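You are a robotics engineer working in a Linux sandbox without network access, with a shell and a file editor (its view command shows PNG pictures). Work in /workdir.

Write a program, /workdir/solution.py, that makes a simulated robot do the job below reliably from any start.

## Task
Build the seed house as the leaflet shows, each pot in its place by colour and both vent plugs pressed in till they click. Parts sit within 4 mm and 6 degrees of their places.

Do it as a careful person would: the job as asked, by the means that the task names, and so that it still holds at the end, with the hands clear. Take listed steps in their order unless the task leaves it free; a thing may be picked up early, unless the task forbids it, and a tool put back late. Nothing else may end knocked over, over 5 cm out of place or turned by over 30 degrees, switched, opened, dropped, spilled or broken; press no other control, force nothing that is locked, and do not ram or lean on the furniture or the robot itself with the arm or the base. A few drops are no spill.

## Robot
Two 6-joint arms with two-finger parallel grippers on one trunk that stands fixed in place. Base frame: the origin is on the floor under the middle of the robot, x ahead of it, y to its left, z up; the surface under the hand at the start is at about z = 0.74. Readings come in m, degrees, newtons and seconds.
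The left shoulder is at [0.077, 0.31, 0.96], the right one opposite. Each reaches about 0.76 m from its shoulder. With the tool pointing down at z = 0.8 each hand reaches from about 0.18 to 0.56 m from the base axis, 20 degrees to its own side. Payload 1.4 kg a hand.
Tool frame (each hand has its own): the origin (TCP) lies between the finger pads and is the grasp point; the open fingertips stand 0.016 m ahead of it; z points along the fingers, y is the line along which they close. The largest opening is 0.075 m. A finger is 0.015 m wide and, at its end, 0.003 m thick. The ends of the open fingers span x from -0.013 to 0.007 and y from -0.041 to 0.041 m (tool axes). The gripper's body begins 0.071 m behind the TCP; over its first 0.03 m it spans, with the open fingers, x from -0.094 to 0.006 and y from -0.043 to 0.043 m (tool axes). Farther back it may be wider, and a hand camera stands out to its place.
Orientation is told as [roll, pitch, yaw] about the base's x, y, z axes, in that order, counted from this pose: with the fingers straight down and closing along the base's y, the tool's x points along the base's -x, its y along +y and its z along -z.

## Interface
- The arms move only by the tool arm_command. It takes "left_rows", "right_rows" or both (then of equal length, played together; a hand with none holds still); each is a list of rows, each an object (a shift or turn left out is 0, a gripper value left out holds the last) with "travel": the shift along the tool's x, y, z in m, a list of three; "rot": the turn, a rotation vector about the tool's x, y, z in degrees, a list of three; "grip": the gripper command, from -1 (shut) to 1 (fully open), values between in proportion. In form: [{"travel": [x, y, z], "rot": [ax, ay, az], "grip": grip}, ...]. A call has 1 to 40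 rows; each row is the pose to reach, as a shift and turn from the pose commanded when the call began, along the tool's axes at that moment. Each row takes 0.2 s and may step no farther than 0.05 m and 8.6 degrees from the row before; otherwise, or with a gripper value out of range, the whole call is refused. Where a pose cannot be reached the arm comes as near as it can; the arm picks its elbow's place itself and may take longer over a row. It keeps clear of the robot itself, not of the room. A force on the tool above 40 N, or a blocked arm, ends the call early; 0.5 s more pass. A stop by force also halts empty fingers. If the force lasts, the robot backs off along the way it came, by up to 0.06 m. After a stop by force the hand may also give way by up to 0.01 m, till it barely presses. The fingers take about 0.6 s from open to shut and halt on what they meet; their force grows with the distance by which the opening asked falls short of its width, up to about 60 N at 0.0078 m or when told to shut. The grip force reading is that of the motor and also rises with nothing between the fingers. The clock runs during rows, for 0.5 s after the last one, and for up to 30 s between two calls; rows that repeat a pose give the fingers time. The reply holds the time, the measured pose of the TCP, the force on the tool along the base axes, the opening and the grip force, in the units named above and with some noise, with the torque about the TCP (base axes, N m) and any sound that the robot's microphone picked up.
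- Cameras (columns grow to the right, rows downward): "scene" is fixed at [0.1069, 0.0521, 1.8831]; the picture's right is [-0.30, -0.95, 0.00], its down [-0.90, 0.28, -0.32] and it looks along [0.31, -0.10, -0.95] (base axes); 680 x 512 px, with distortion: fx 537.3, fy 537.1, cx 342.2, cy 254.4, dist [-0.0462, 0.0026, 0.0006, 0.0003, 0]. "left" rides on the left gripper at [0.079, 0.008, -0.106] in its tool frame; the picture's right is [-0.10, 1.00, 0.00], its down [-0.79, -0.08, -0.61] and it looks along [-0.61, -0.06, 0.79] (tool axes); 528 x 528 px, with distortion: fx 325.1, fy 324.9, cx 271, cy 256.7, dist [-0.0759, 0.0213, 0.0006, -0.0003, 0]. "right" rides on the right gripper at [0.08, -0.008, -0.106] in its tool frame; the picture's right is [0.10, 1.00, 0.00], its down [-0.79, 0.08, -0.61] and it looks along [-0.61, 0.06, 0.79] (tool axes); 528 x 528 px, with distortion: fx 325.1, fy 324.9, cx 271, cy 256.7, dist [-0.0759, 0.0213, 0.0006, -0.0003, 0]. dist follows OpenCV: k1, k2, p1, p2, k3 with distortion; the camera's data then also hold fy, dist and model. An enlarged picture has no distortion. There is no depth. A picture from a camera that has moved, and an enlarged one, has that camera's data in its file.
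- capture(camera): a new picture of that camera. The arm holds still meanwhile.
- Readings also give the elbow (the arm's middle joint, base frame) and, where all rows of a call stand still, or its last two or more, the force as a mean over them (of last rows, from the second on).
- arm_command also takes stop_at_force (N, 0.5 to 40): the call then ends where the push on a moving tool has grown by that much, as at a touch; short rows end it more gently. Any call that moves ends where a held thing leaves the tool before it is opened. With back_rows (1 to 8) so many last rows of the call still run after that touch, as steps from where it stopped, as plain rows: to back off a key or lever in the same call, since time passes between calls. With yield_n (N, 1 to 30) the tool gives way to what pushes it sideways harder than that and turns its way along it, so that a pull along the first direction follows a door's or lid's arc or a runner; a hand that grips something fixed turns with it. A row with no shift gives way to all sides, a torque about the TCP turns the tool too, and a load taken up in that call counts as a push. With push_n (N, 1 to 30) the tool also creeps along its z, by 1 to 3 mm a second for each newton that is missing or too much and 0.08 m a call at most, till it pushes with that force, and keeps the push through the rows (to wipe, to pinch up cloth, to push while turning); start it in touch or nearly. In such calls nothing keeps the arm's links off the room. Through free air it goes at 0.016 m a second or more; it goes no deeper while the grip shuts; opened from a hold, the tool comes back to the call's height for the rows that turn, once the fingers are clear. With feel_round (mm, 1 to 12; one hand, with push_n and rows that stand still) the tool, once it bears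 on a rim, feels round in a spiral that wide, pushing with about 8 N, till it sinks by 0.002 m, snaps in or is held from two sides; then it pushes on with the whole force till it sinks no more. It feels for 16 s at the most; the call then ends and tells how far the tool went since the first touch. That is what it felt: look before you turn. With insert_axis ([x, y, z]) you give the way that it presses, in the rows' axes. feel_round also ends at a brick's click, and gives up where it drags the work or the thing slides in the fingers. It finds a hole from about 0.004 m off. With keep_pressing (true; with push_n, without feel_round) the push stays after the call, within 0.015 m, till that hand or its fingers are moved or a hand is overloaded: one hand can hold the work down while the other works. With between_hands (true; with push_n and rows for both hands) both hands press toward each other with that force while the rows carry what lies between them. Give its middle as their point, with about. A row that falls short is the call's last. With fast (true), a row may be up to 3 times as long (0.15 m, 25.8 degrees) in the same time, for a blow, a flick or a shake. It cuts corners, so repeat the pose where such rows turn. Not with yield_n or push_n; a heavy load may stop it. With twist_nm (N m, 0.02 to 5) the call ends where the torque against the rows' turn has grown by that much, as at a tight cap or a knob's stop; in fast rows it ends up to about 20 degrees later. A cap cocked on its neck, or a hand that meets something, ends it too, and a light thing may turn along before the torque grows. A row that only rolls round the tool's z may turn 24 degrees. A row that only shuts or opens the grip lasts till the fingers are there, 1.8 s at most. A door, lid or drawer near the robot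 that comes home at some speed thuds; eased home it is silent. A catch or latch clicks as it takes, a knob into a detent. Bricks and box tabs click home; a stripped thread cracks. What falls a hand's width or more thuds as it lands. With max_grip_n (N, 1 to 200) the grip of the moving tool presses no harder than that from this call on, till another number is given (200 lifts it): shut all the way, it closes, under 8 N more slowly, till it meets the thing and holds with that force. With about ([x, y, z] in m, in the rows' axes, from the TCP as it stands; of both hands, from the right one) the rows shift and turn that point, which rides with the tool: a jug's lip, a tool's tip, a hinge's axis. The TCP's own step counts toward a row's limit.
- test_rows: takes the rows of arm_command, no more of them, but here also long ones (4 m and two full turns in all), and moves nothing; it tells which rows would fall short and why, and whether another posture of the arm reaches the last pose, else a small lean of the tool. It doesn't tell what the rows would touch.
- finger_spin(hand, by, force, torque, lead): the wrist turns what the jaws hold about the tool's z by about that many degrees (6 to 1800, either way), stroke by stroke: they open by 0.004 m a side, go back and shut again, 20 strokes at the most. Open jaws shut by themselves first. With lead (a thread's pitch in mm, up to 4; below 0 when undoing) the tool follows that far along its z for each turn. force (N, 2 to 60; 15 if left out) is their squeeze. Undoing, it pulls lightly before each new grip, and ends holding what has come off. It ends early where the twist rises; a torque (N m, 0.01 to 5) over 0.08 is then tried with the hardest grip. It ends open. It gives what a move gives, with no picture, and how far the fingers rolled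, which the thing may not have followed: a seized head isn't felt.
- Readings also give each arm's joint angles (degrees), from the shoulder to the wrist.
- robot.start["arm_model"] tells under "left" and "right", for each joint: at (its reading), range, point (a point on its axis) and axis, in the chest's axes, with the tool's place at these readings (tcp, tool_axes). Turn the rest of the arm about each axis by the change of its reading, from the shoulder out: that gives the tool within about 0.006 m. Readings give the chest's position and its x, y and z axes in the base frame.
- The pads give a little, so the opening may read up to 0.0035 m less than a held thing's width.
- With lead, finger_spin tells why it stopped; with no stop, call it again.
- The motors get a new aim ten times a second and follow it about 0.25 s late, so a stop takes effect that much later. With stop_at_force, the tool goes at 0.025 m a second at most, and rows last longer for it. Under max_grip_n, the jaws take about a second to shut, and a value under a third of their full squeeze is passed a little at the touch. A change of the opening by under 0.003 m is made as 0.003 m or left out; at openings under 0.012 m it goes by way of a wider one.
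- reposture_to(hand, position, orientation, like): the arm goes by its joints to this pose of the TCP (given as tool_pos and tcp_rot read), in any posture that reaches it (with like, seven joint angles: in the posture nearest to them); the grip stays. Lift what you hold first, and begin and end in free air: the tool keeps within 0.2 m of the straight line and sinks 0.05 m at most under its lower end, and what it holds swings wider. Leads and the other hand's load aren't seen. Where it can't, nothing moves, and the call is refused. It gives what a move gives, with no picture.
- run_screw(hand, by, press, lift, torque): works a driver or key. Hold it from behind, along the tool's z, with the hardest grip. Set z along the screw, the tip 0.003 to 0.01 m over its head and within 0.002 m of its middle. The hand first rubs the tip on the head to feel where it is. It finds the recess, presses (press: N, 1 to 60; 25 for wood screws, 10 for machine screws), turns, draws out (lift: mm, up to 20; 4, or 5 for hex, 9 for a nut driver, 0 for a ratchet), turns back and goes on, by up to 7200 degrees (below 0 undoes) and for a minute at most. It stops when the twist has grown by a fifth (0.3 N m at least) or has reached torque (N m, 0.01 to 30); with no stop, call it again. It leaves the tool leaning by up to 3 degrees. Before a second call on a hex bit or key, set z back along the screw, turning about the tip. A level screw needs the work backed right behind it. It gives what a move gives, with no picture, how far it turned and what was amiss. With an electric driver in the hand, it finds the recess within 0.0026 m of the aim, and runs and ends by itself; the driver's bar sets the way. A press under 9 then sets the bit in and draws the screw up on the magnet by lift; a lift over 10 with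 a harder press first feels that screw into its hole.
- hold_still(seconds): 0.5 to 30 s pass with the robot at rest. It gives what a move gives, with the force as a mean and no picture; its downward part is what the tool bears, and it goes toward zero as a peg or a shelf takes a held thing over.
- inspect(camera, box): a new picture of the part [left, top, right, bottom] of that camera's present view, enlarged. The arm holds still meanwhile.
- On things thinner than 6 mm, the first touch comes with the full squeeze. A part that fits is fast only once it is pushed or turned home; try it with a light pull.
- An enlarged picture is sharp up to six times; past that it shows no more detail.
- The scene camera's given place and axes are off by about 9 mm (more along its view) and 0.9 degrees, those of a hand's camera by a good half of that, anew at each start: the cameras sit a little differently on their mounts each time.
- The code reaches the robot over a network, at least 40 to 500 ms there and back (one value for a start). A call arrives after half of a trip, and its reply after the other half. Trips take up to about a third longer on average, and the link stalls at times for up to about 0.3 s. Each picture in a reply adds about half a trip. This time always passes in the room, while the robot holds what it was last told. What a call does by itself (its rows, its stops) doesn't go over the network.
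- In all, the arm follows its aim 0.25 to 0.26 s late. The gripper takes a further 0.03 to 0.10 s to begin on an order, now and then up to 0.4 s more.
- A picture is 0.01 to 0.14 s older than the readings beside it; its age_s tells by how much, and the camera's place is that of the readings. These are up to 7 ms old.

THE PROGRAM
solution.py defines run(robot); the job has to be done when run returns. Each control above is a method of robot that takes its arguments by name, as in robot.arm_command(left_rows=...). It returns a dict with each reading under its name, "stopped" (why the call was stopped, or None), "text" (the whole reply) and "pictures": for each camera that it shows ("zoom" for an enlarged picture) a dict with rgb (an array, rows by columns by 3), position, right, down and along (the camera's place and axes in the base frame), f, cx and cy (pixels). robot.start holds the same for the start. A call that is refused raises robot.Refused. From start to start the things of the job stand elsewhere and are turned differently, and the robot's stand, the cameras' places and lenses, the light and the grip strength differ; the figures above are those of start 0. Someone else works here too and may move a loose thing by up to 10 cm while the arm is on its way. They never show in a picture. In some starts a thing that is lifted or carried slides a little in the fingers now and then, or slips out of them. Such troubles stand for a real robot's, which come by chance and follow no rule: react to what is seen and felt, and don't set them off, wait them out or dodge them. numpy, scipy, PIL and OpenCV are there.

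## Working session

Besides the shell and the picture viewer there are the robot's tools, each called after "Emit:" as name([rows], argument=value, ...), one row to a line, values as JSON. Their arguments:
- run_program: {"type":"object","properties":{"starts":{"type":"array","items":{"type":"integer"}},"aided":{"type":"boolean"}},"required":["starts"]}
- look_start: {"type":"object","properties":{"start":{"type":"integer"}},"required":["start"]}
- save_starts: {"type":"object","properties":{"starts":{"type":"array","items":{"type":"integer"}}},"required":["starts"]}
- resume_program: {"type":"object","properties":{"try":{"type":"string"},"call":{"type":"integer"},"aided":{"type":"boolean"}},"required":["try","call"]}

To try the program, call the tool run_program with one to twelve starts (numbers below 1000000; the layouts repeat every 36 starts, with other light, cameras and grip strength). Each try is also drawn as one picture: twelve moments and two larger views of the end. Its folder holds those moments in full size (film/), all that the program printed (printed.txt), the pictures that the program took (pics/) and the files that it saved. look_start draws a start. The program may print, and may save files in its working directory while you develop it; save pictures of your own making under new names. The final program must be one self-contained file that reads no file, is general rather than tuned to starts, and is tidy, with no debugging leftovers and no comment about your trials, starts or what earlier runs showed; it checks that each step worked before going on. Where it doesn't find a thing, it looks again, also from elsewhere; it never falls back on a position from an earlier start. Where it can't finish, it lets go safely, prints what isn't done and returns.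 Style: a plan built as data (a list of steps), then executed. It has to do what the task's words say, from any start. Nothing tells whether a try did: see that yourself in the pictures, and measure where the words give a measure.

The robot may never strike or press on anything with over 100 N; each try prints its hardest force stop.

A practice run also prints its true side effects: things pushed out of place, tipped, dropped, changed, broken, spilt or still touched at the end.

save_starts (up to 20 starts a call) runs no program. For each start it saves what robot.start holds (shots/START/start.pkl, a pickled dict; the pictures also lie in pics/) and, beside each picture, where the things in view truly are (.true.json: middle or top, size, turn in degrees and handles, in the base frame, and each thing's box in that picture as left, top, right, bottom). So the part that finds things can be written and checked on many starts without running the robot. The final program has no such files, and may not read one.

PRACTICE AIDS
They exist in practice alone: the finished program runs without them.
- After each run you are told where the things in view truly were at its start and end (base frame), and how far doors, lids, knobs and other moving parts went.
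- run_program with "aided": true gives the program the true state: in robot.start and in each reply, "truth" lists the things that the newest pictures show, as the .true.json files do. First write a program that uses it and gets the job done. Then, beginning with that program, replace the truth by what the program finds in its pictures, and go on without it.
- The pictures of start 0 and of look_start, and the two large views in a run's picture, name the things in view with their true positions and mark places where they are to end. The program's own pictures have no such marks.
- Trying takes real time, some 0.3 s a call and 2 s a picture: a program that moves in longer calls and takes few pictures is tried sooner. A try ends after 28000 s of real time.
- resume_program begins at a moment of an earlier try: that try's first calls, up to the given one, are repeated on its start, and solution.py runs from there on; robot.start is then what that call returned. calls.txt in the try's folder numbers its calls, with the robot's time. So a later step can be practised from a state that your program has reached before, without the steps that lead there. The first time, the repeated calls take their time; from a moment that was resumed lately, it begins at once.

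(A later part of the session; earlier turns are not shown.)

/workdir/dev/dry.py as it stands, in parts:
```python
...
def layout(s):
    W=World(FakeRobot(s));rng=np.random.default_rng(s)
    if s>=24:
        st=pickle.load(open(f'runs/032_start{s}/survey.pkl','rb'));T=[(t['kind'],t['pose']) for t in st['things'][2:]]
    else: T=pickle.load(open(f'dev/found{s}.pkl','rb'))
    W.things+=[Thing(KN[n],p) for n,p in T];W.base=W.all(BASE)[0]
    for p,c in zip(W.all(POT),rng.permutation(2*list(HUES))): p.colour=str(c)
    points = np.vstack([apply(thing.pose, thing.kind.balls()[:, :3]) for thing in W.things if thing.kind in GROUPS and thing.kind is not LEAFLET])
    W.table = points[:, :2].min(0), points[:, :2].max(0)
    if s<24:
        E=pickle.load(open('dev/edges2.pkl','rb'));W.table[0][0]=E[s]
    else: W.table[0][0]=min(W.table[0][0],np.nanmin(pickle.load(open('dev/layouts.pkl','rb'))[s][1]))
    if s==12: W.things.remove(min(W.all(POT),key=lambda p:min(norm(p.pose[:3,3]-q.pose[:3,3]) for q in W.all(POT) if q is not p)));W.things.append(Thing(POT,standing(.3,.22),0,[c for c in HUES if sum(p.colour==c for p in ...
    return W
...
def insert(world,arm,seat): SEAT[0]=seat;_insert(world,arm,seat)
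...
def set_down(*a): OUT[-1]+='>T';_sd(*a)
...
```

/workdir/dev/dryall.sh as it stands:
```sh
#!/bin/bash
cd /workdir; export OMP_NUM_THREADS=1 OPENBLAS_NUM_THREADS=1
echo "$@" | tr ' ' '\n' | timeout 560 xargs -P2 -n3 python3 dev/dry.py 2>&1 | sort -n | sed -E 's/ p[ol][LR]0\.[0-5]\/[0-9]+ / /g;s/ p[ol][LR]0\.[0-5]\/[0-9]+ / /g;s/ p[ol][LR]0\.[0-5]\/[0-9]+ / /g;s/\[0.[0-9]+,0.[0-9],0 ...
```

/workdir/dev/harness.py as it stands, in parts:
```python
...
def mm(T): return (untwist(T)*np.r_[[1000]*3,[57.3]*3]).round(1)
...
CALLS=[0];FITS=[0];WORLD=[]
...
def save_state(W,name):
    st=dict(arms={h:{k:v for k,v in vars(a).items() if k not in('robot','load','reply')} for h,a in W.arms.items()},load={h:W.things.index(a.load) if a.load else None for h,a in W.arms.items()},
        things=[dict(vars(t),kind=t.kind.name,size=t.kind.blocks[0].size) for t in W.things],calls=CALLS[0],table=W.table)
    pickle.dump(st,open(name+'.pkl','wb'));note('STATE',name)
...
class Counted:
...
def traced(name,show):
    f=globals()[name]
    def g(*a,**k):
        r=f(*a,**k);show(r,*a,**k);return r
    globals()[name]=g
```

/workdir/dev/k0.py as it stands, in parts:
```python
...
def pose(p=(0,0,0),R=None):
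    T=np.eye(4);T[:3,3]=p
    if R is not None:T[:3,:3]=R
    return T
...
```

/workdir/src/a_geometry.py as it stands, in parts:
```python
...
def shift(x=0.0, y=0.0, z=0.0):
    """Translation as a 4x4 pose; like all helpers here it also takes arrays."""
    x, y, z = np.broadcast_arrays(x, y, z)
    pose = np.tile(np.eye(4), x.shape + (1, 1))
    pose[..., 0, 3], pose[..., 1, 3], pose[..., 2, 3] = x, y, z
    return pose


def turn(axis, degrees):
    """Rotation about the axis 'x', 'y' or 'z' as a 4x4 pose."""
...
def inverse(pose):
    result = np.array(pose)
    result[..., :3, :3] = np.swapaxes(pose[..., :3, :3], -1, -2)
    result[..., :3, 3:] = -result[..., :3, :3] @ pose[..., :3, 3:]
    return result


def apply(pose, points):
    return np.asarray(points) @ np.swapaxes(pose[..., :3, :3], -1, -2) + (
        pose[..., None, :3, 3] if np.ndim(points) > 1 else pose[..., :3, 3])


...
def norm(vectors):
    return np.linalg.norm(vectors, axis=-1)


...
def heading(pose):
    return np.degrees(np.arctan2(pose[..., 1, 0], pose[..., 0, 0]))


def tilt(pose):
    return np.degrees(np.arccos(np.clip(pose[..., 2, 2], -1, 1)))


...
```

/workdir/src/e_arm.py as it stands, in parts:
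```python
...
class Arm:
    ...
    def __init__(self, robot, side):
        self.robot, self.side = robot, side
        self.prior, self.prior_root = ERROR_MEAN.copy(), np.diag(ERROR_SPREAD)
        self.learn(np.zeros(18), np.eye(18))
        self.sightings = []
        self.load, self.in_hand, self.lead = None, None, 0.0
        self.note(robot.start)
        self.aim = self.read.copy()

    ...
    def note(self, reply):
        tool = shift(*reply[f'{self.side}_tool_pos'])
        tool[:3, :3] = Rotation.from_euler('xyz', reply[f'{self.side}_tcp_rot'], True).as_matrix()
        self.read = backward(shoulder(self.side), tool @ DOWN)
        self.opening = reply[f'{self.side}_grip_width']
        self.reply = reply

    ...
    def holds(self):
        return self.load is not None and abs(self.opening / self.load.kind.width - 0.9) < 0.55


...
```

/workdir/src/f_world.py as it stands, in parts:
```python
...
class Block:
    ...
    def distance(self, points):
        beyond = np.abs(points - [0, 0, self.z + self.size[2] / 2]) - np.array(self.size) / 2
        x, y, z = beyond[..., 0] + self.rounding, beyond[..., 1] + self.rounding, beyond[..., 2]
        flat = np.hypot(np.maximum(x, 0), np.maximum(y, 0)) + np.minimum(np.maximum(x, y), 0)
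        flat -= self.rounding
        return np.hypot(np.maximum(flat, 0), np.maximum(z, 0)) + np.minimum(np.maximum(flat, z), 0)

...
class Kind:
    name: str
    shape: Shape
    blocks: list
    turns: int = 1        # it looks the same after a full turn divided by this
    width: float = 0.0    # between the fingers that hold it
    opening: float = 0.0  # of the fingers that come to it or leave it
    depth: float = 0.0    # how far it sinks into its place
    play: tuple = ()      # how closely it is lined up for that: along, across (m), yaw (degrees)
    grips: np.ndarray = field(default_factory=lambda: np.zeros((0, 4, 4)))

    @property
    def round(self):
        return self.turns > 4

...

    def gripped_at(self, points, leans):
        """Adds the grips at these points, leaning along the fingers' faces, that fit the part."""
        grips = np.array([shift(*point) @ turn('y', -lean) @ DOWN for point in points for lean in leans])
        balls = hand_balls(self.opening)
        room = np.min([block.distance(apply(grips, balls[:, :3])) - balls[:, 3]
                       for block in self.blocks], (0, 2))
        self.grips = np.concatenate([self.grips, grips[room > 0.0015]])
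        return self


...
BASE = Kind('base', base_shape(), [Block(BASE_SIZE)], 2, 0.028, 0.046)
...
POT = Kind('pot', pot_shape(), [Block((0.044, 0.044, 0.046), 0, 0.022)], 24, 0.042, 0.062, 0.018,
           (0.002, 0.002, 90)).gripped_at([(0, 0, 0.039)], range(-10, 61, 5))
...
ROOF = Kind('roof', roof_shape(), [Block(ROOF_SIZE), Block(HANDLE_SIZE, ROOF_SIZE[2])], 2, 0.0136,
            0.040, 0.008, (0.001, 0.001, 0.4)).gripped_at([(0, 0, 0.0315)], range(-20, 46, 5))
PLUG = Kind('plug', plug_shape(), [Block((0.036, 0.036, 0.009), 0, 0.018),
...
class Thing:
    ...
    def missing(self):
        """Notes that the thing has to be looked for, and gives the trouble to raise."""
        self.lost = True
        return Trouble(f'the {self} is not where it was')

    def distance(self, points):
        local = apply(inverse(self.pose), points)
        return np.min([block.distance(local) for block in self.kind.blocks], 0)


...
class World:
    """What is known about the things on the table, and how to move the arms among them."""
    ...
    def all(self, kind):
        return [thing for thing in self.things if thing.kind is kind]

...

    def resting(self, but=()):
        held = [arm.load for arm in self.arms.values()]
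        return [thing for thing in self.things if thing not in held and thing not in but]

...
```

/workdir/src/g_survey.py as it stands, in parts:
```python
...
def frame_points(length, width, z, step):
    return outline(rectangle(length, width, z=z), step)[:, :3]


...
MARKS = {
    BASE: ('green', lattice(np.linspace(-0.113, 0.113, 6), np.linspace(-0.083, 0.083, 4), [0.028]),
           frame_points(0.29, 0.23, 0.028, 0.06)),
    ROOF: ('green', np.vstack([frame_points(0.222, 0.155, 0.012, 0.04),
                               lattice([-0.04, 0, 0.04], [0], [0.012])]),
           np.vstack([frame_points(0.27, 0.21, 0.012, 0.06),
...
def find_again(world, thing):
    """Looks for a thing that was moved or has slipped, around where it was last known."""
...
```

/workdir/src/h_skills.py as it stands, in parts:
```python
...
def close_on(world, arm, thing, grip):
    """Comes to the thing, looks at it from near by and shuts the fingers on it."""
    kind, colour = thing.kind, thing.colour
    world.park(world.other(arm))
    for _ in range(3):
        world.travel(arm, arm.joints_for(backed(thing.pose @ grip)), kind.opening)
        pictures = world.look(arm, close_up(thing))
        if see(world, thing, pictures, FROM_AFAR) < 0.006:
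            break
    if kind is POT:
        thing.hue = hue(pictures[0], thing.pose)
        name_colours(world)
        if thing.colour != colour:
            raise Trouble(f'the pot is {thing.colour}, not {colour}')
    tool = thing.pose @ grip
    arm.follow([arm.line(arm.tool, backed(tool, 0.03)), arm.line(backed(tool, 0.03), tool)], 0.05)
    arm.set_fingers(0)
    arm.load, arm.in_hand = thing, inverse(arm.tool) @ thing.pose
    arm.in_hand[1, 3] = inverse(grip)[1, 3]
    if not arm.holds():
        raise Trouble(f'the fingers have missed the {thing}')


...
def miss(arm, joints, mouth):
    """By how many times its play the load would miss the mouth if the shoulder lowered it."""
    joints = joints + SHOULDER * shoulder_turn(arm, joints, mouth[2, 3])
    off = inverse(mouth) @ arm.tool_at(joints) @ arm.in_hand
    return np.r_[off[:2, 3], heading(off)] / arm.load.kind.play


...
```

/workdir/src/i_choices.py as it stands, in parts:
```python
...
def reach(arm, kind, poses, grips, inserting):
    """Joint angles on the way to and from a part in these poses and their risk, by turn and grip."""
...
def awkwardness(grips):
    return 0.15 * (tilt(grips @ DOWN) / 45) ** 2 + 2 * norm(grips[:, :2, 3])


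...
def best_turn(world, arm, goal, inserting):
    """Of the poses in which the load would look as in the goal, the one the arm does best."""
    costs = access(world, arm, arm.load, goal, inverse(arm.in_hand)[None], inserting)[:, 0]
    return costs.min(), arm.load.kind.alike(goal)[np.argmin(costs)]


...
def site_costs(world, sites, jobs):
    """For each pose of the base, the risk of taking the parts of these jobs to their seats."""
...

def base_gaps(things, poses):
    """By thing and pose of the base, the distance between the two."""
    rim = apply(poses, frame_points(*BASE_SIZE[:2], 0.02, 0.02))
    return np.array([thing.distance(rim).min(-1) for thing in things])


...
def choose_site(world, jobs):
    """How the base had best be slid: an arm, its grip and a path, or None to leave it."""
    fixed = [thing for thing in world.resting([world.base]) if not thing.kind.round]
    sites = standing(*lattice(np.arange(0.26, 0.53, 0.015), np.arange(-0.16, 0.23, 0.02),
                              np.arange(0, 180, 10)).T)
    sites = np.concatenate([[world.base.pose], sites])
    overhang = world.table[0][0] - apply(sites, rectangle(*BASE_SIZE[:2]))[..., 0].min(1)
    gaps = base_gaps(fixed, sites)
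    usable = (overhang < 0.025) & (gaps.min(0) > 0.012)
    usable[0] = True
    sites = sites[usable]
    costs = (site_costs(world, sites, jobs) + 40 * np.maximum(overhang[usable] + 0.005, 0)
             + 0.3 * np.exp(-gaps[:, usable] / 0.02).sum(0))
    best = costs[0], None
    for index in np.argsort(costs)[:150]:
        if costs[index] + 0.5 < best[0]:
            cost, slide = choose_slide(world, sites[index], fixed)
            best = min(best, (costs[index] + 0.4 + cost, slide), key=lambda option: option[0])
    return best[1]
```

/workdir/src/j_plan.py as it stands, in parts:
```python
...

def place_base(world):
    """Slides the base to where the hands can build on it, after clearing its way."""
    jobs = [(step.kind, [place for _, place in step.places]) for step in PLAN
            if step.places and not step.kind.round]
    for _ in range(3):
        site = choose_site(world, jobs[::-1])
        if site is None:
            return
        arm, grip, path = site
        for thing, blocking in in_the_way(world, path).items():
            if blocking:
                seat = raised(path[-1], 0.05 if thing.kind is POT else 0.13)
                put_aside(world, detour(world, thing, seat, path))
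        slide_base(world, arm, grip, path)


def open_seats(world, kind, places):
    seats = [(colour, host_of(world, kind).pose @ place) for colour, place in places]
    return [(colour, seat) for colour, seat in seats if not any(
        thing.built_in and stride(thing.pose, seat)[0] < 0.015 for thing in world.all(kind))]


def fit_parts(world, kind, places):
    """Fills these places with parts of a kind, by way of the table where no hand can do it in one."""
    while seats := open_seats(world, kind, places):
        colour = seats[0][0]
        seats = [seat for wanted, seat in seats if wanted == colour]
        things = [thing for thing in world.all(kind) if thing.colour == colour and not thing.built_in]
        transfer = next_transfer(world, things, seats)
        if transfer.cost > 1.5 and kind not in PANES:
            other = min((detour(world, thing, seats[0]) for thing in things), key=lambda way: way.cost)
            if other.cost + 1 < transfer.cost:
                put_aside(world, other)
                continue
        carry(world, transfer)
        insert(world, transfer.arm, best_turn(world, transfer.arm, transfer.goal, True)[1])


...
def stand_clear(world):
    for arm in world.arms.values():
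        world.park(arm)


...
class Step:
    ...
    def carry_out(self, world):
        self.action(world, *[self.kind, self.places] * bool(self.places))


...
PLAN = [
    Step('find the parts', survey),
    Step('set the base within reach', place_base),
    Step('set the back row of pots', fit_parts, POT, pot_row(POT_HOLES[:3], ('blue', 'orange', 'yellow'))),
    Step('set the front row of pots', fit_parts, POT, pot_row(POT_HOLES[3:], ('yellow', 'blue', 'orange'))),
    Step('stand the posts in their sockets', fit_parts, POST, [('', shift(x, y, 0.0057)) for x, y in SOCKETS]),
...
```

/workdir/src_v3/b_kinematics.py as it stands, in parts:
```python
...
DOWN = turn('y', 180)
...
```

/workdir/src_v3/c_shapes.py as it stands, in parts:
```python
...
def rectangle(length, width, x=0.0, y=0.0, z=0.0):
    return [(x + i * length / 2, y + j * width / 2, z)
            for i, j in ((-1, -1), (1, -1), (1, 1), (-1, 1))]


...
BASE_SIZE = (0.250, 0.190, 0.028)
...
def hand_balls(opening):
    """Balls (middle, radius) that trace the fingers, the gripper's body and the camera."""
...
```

```bash
cd /workdir; cat > dev/t41.py <<'E'
exec(open('/workdir/dev/dry.py').read().split("if __name__")[0])
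print(tilt(ROOF.grips@DOWN))
G1=np.array([shift(0,0,.0315)@turn('y',-l)@DOWN for l in range(-20,71,5)]);G2=turn('z',90)@G1
for s in range(36):
    W=layout(s);r=W.all(ROOF)[0];L=W.arms['left'];out=[]
    for G in(G1,G2):
        c=reach(L,ROOF,r.pose,G,False)[1].min(0);ok=np.arange(-20,71,5)[c<.5];out.append((int(ok.min()),int(ok.max())) if len(ok) else None)
    if not out[0] or out[0][0]>25: print(s,r.pose[:2,3],heading(r.pose).round()%180,out)
for G,o in((G1,.04),(G2,.07)):
    b=hand_balls(o);print((np.min([k.distance(apply(G,b[:,:3]))-b[:,3] for k in ROOF.blocks],(0,2))*1000).round(1))
E
python3 dev/t41.py | sed 's/np.float64//g'
```

```text
[20. 15. 10.  5.  0.  5. 10. 15. 20. 25. 30. 35. 40. 45.]
15 [0.584 0.52 ] 127.0 [None, (25, 70)]
18 [0.577 0.61 ] 56.0 [(35, 70), (65, 70)]
19 [0.503 0.642] 118.0 [None, (20, 70)]
20 [0.584 0.607] 147.0 [(65, 70), (35, 70)]
22 [0.529 0.578] 134.0 [None, (20, 70)]
[ 3.4  3.5  3.6  3.9  4.3  3.7  3.3  3.   2.8  2.7  2.8  3.   3.3  3.7  4.3  5.   4.6  0.1 -2. ]
[3.4 3.5 3.6 3.9 4.3 3.7 3.3 3.  2.8 2.7 2.8 3.  3.3 3.7 4.3 5.  5.7 6.6 7.6]
```

```bash
cd /workdir; python3 - <<'E'
def sub(f,a,b,n=1):
    s=open(f).read();assert a in s,(f,a);open(f,'w').write(s.replace(a,b,n))
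f='src/f_world.py'
sub(f,'''    def gripped_at(self, points, leans):
        """Adds the grips at these points, leaning along the fingers' faces, that fit the part."""
        grips = np.array([shift(*point) @ turn('y', -lean) @ DOWN for point in points for lean in leans])''','''    def gripped_at(self, points, leans, yaw=0):
        """Adds the grips at these points, leaning along the fingers' faces, that fit the part."""
        grips = np.array([shift(*point) @ turn('z', yaw) @ turn('y', -lean) @ DOWN
                          for point in points for lean in leans])''')
sub(f,"""0.040, 0.008, (0.001, 0.001, 0.4)).gripped_at([(0, 0, 0.0315)], range(-20, 46, 5))""","""0.072, 0.008, (0.001, 0.001, 0.4))
ROOF.gripped_at([(0, 0, 0.0315)], range(-20, 51, 5)).gripped_at([(0, 0, 0.0315)], range(0, 51, 5), 90)""")
sub(f,"# between the fingers that hold it","# the least between fingers that hold it")
sub('src/e_arm.py',"return self.load is not None and abs(self.opening / self.load.kind.width - 0.9) < 0.55","return 0.35 * self.load.kind.width < self.opening < self.load.kind.opening - 0.012")
sub('src/e_arm.py',"self.load, self.in_hand, self.lead = None, None, 0.0","self.load, self.in_hand, self.taken_from, self.lead = None, None, None, 0.0")
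f='src/i_choices.py'
sub(f,"+ 2 * norm(grips[:, :2, 3])","+ 2 * norm(grips[:, :2, 3]) + 0.4 * np.abs(grips[:, 0, 1])")
sub(f,'''def base_gaps(things, poses):
    """By thing and pose of the base, the distance between the two."""
    rim = apply(poses, frame_points(*BASE_SIZE[:2], 0.02, 0.02))''','''def base_gaps(things, poses, height=0.02):
    """By thing and pose of the base, the distance from the thing to the base's rim."""
    rim = apply(poses, frame_points(*BASE_SIZE[:2], height, 0.02))''')
sub(f,'''    overhang = world.table[0][0] - apply(sites, rectangle(*BASE_SIZE[:2]))[..., 0].min(1)
    gaps = base_gaps(fixed, sites)
    usable = (overhang < 0.025) & (gaps.min(0) > 0.012)
    usable[0] = True
    sites = sites[usable]
    costs = (site_costs(world, sites, jobs) + 40 * np.maximum(overhang[usable] + 0.005, 0)
             + 0.3 * np.exp(-gaps[:, usable] / 0.02).sum(0))
''','''    edge = world.table[0][0]
    overhang = np.maximum(edge - apply(sites, rectangle(*BASE_SIZE[:2]))[..., 0].min(1), 0)
    usable = (overhang < 0.55 * (sites[:, 0, 3] - edge)) & (base_gaps(fixed, sites).min(0) > 0.012)
    usable[0] = True
    sites, overhang = sites[usable], overhang[usable]
    crowding = np.exp(-base_gaps(fixed, sites, 0.09) / 0.015).T @ [
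        0.3 if thing.kind in MARKS else 3 for thing in fixed]
    costs = site_costs(world, sites, jobs) + 40 * overhang + crowding
''')
f='src/h_skills.py'
sub(f,"    arm.load, arm.in_hand = thing, inverse(arm.tool) @ thing.pose\n","    arm.load, arm.in_hand, arm.taken_from = thing, inverse(arm.tool) @ thing.pose, thing.pose\n")
f='src/j_plan.py'
sub(f,'''    while seats := open_seats(world, kind, places):
        colour = seats[0][0]
        seats = [seat for wanted, seat in seats if wanted == colour]
''','''    while seats := open_seats(world, kind, places):
        colour = seats[0][0]
        seats = [seat for wanted, seat in seats if wanted == colour]
        if arm := world.loaded_arm():
            cost, seat = min((best_turn(world, arm, seat, True) for seat in seats), key=lambda way: way[0])
            if arm.load.colour == colour and np.isfinite(cost):
                insert(world, arm, seat)
            else:
                put_back(world, arm)
            continue
''')
sub(f,'''    for _ in range(3):
        site = choose_site''','''    if arm := world.loaded_arm():
        put_back(world, arm)
    for _ in range(3):
        site = choose_site''')
sub(f,'''def place_base(world):''','''def put_back(world, arm):
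    thing = arm.load
    if thing.kind is BASE:
        let_go(arm)
        raise thing.missing()
    set_down(world, arm, arm.taken_from)


def place_base(world):''')
s=open(f).read()
s+='''

def recover(world):
    """Opens fingers that have lost their load and looks for all that has gone missing."""
    for arm in world.arms.values():
        arm.note(world.robot.hold_still(seconds=0.5))
        if arm.load is not None and not arm.holds():
            arm.load.lost = True
            let_go(arm)
    for thing in [thing for thing in world.things if thing.lost]:
        find_again(world, thing)


def attempt(world, step):
    """Carries out a step, recovering from troubles; gives the last of them if it fails."""
    trouble = None
    for _ in range(8):
        try:
            if trouble:
                recover(world)
            step.carry_out(world)
            return None
        except (Trouble, world.robot.Refused) as error:
            trouble = error
            print(f'{step.text}: {trouble}')
    return trouble


def give_up(world):
    with contextlib.suppress(Trouble, world.robot.Refused):
        if arm := world.loaded_arm():
            put_back(world, arm)
    with contextlib.suppress(Trouble, world.robot.Refused):
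        stand_clear(world)


def run(robot):
    world = World(robot)
    for index, step in enumerate(PLAN):
        if attempt(world, step):
            give_up(world)
            print('Not done:', '; '.join(step.text for step in PLAN[index:]))
            return
    print('The seed house is built.')
'''
open(f,'w').write(s)
sub('src/f_world.py','''    def resting(self''','''    def loaded_arm(self):
        return next((arm for arm in self.arms.values() if arm.load), None)

    def resting(self''')
sub('dev/dry.py',"min(W.all(POT),key=lambda p:min(norm(p.pose[:3,3]-q.pose[:3,3]) for q in W.all(POT) if q is not p))","min(W.all(POT),key=lambda p:p.pose[1,3])")
E
dev/dryall.sh 12 15 $(seq 18 22) 3 7 13 17 29 30 31
cat > dev/full.py <<'E'
def _watch(name):
    f=globals()[name]
    def g(world,arm,seat):
        eye,o=f(world,arm,seat)
        def observe(d):
            old=arm.in_hand;mouth,inside=o(d);note('   obs',mm(inverse(mouth)@arm.load.pose),'new',mm(inverse(old)@arm.in_hand)[:3],'miss',miss(arm,arm.joints,mouth).round(1),'IN' if inside else '');return mouth,inside
        return eye,observe
    globals()[name]=g
for n in('watch_pane','watch_roof','watch_own'): _watch(n)
traced('dip',lambda r,arm,h:note('   dip',arm.reply[arm.side+'_force']))
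traced('seen_offset',lambda r,W,eye,t,seat:note('  SEATED',t,None if r is None else mm(r)))
traced('close_on',lambda r,W,arm,t,g:note('  closed',arm.opening,'off',mm(inverse(inverse(g))@arm.in_hand)))
traced('press',lambda r,W,arm,p,t:note('  CLICK'))
traced('find_again',lambda r,W,t:note('  FOUND',t,t.pose[:3,3].round(3).tolist(),tilt(t.pose).round()))
_let_go=let_go
def let_go(arm): note('  let go',arm.reply[arm.side+'_force'],(arm.aim-arm.read).round(1));_let_go(arm)
_carry=carry
def carry(W,t):
    if t.arm:
        note('TAKE',t.thing,t.arm.side,'cost %.2f lean %.0f'%(t.cost,tilt(t.grip@DOWN)),t.thing.pose[:2,3],'->',t.goal[:3,3]);save_state(W,'s%d'%CALLS[0])
    _carry(W,t)
_slide_base=slide_base
def slide_base(W,arm,grip,path):
    note('SLIDE',arm.side,path[0,:2,3],heading(path[0]).round(),path[-1,:2,3],heading(path[-1]).round(),'lean',tilt(grip@DOWN).round());save_state(W,'s%d'%CALLS[0]);_slide_base(W,arm,grip,path);note('  slid',mm(inverse(path[-1])@W.base.pose))
_attempt=attempt
def attempt(W,step):
    note('STEP',step.text,'cpu',round(time.process_time()-T0))
    r=_attempt(W,step)
    if W.base: save_state(W,'s%d'%CALLS[0])
    return r
_run=run;T0=time.process_time()
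def run(robot):
    try: _run(Counted(robot))
    except Exception: note(traceback.format_exc());raise
    note('END cpu',round(time.process_time()-T0))
E
dev/mk.sh dev/full.py
```

```text
3 BASER(0.52,0.07,4)>(0.35,-0.06,90) t8 poR0.0/10 loR0.1/30 loR0.1/25 shR0.1/30 shR0.1/25 roL0.1/20 t15
7 t5 poR0.0/15 loR0.3/45 loR0.1/20 shR0.2/40 shR0.0/15 roL0.1/30 plL0.7/50 t14
12 t5 poR0.0/15 loR0.2/35 loR0.0/15 shR0.2/40 shR0.0/15 roL0.1/15 t14
13 t4 poR0.0/10 loR0.2/40 loR0.1/20 shR0.1/20 shL0.2/25 roL0.0/15 t12
15 BASEL(0.54,0.06,175)>(0.40,0.02,180) t4 poR0.0/20 loR0.1/20 loR0.2/40 shR0.1/20 shR1.2/45 roL0.5/25 t11
17 BASER(0.31,-0.03,-0)>(0.35,-0.04,0) t13 poR0.0/10 loR0.1/25 loR0.0/15 shR0.2/35 shR0.0/15 roL0.1/15 t21
18 poL0.0/0>T BASEL(0.49,0.14,91)>(0.32,0.14,90) t8 poR0.1/35 loR0.1/25 loL0.2/35 shR0.1/25 shL0.0/20 roL0.1/35 t16
19 poL0.0/5>T BASEL(0.44,0.16,9)>(0.32,0.14,-0) t6 poR0.1/25 loR0.1/30 loL0.1/20 shR0.1/25 shL0.1/25 roL0.5/25 t14
20 BASEL(0.46,0.09,-2)>(0.37,0.08,10) t8 poR0.1/30 loR0.1/20 loL0.2/40 shL0.1/30 shR0.1/20 roL0.5/35 t17
21 BASER(0.28,0.04,10)>(0.32,0.06,90) t11 poR0.0/20 loR0.1/35 loR0.1/20 shR0.1/15 shL0.1/30 roL0.0/10 t20
22 BASEL(0.47,0.09,4)>(0.38,0.06,20) t9 poR0.1/30 loR0.2/35 loR0.1/20 shL0.1/30 shR0.1/20 roL0.5/20 t19
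29 t5 poR0.0/10 loR0.2/40 loR0.1/20 shR0.1/15 shR0.4/45 roL0.1/15 plL0.6/50 t14
30 t7 poR0.0/15 loR0.1/20 loR0.3/45 shR0.1/20 shL0.2/45 roL0.1/20 plL1.0/45 t16
31 t5 poL0.6/5 loR0.1/25 loR0.0/15 shR0.6/45 shR0.0/15 roL0.1/25 t15
```

Emit:
run_program(starts=[0,7,20])

```text
start 0: the program ran to its end; ended at 1027 s after 480 calls; force stops 0; side effects: none; picture: runs/033_start0/film.png
truly, at the start (base frame, m): seed house base middle [0.5, -0.016, 0.754], turned 17.0 degrees; seedling pot middle [0.279, 0.008, 0.763], turned 113.0 degrees; seedling pot middle [0.476, 0.172, 0.763], turned -38.0 degrees; seedling pot middle [0.371, 0.35, 0.763], turned 139.0 degrees; seedling pot middle [0.503, 0.279, 0.763], turned 78.0 degrees; seedling pot middle [0.402, 0.271, 0.763], turned -133.0 degrees; seedling pot middle [0.312, 0.174, 0.763], turned 158.0 degrees; corner post middle [0.447, -0.399, 0.808], turned -92.0 degrees; corner post middle [0.499, -0.402, 0.808], turned -92.0 degrees; corner post middle [0.395, -0.397, 0.808], turned -92.0 degrees; corner post middle [0.343, -0.395, 0.808], turned -92.0 degrees; long pane middle [0.436, -0.294, 0.796], turned -5.0 degrees; long pane middle [0.439, -0.258, 0.796], turned -5.0 degrees; short pane middle [0.442, -0.223, 0.796], turned -5.0 degrees; short pane middle [0.445, -0.187, 0.796], turned -5.0 degrees; seed house roof middle [0.544, 0.467, 0.758], turned -71.0 degrees
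truly, at the end (base frame, m): seed house base middle [0.359, -0.044, 0.754], turned -1.0 degrees; seedling pot middle [0.295, -0.009, 0.773], turned 112.0 degrees; seedling pot middle [0.422, -0.075, 0.773], turned -69.0 degrees; seedling pot middle [0.422, -0.011, 0.773], turned 153.0 degrees; seedling pot middle [0.294, -0.073, 0.773], turned 32.0 degrees; seedling pot middle [0.358, -0.074, 0.773], turned -179.0 degrees; seedling pot middle [0.358, -0.01, 0.773], turned 159.0 degrees; corner post middle [0.463, -0.119, 0.808], turned -90.0 degrees; corner post middle [0.254, 0.033, 0.808], turned 0.0 degrees; corner post middle [0.253, -0.117, 0.808], turned -1.0 degrees; long pane middle [0.36, 0.032, 0.818], turned -1.0 degrees; long pane middle [0.359, -0.119, 0.818], turned -1.0 degrees; short pane middle [0.463, -0.044, 0.818], turned 89.0 degrees; short pane middle [0.254, -0.042, 0.818], turned 90.0 degrees; seed house roof middle [0.36, -0.043, 0.881], turned 179.0 degrees; vent plug middle [0.428, -0.044, 0.882], turned 154.0 degrees
The seed house is built.

start 7: the program ran to its end; ended at 1036 s after 411 calls; force stops 0; side effects: none; picture: runs/033_start7/film.png
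truly, at the start (base frame, m): seed house base middle [0.431, -0.055, 0.754], turned -94.0 degrees; seedling pot middle [0.281, -0.023, 0.763], turned -51.0 degrees; seedling pot middle [0.426, 0.122, 0.763], turned -54.0 degrees; seedling pot middle [0.221, 0.137, 0.763], turned 135.0 degrees; seedling pot middle [0.4, 0.238, 0.763], turned 42.0 degrees; seedling pot middle [0.322, 0.219, 0.763], turned 4.0 degrees; seedling pot middle [0.305, 0.146, 0.763], turned 115.0 degrees; corner post middle [0.394, -0.433, 0.808], turned -73.0 degrees; corner post middle [0.444, -0.418, 0.808], turned -73.0 degrees; corner post middle [0.344, -0.449, 0.808], turned -73.0 degrees; corner post middle [0.295, -0.464, 0.808], turned -73.0 degrees; long pane middle [0.45, -0.342, 0.796], turned 3.0 degrees; long pane middle [0.448, -0.306, 0.796], turned 3.0 degrees; short pane middle [0.446, -0.27, 0.796], turned 3.0 degrees; short pane middle [0.444, -0.234, 0.796], turned 3.0 degrees; seed house roof middle [0.374, 0.447, 0.758], turned 70.0 degrees
truly, at the end (base frame, m): seed house base middle [0.431, -0.055, 0.754], turned -94.0 degrees; seedling pot middle [0.468, 0.005, 0.773], turned 34.0 degrees; seedling pot middle [0.394, -0.118, 0.773], turned -60.0 degrees; seedling pot middle [0.406, 0.01, 0.773], turned 55.0 degrees; seedling pot middle [0.459, -0.12, 0.773], turned -7.0 degrees; seedling pot middle [0.4, -0.052, 0.773], turned -121.0 degrees; seedling pot middle [0.463, -0.058, 0.773], turned -100.0 degrees; corner post middle [0.365, 0.055, 0.808], turned -4.0 degrees; corner post middle [0.344, -0.449, 0.808], turned -73.0 degrees; corner post middle [0.514, 0.044, 0.808], turned -5.0 degrees; long pane middle [0.45, -0.342, 0.796], turned 3.0 degrees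; long pane middle [0.448, -0.306, 0.796], turned 3.0 degrees; short pane middle [0.446, -0.27, 0.796], turned 3.0 degrees; short pane middle [0.444, -0.234, 0.796], turned 3.0 degrees; seed house roof middle [0.374, 0.447, 0.758], turned 70.0 degrees; vent plug middle [0.505, 0.266, 0.752], turned 3.0 degrees
stand the posts in their sockets: the post is not where it was
stand the posts in their sockets: the post is not where it was
stand the posts in their sockets: the post is not to be found
stand the posts in their sockets: the post is not where it was
stand the posts in their sockets: the post is not to be found
stand the posts in their sockets: the post is not where it was
stand the posts in their sockets: the post is not to be found
stand the posts in their sockets: the post is not where it was
Not done: stand the posts in their sockets; slide the long panes in; slide the short panes in; put the roof on; set the plugs in the vents; press the plugs till they click; take the hands away

start 20: the program ran to its end; ended at 1262 s after 1041 calls; force stops 0; side effects: none; picture: runs/033_start20/film.png
truly, at the start (base frame, m): seed house base middle [0.457, 0.088, 0.754], turned -2.0 degrees; seedling pot middle [0.36, 0.361, 0.763], turned -155.0 degrees; seedling pot middle [0.466, 0.253, 0.763], turned -12.0 degrees; seedling pot middle [0.299, 0.275, 0.763], turned -142.0 degrees; seedling pot middle [0.469, 0.378, 0.763], turned 28.0 degrees; seedling pot middle [0.376, 0.446, 0.763], turned -113.0 degrees; seedling pot middle [0.388, 0.265, 0.763], turned 149.0 degrees; corner post middle [0.567, -0.32, 0.808], turned -115.0 degrees; corner post middle [0.614, -0.342, 0.808], turned -115.0 degrees; corner post middle [0.52,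 -0.298, 0.808], turned -115.0 degrees; corner post middle [0.473, -0.276, 0.808], turned -115.0 degrees; long pane middle [0.44, -0.182, 0.796], turned -6.0 degrees; long pane middle [0.445, -0.146, 0.796], turned -6.0 degrees; short pane middle [0.449, -0.11, 0.796], turned -6.0 degrees; short pane middle [0.453, -0.075, 0.796], turned -6.0 degrees; seed house roof middle [0.588, 0.6, 0.758], turned 147.0 degrees
truly, at the end (base frame, m): seed house base middle [0.365, 0.08, 0.754], turned 0.0 degrees; seedling pot middle [0.364, 0.049, 0.773], turned 146.0 degrees; seedling pot middle [0.428, 0.049, 0.773], turned -57.0 degrees; seedling pot middle [0.427, 0.113, 0.773], turned -157.0 degrees; seedling pot middle [0.3, 0.05, 0.773], turned -47.0 degrees; seedling pot middle [0.299, 0.114, 0.773], turned 173.0 degrees; seedling pot middle [0.364, 0.114, 0.773], turned 119.0 degrees; corner post middle [0.612, -0.349, 0.776], turned -120.0 degrees; corner post middle [0.47, 0.006, 0.808], turned -90.0 degrees; corner post middle [0.518, -0.299, 0.808], turned -116.0 degrees; corner post middle [0.47, 0.156, 0.808], turned 0.0 degrees; long pane middle [0.44, -0.182, 0.796], turned -6.0 degrees; long pane middle [0.445, -0.146, 0.796], turned -6.0 degrees; short pane middle [0.449, -0.11, 0.796], turned -6.0 degrees; short pane middle [0.453, -0.075, 0.796], turned -6.0 degrees; seed house roof middle [0.588, 0.6, 0.758], turned 147.0 degrees
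stand the posts in their sockets: the post does not go in
stand the posts in their sockets: the post does not go in
stand the posts in their sockets: the post does not go in
stand the posts in their sockets: the post does not go in
stand the posts in their sockets: the post does not go in
stand the posts in their sockets: the post does not go in
stand the posts in their sockets: the post does not go in
stand the posts in their sockets: the post does not go in
Not done: stand the posts in their sockets; slide the long panes in; slide the short panes in; put the roof on; set the plugs in the vents; press the plugs till they click; take the hands away
```

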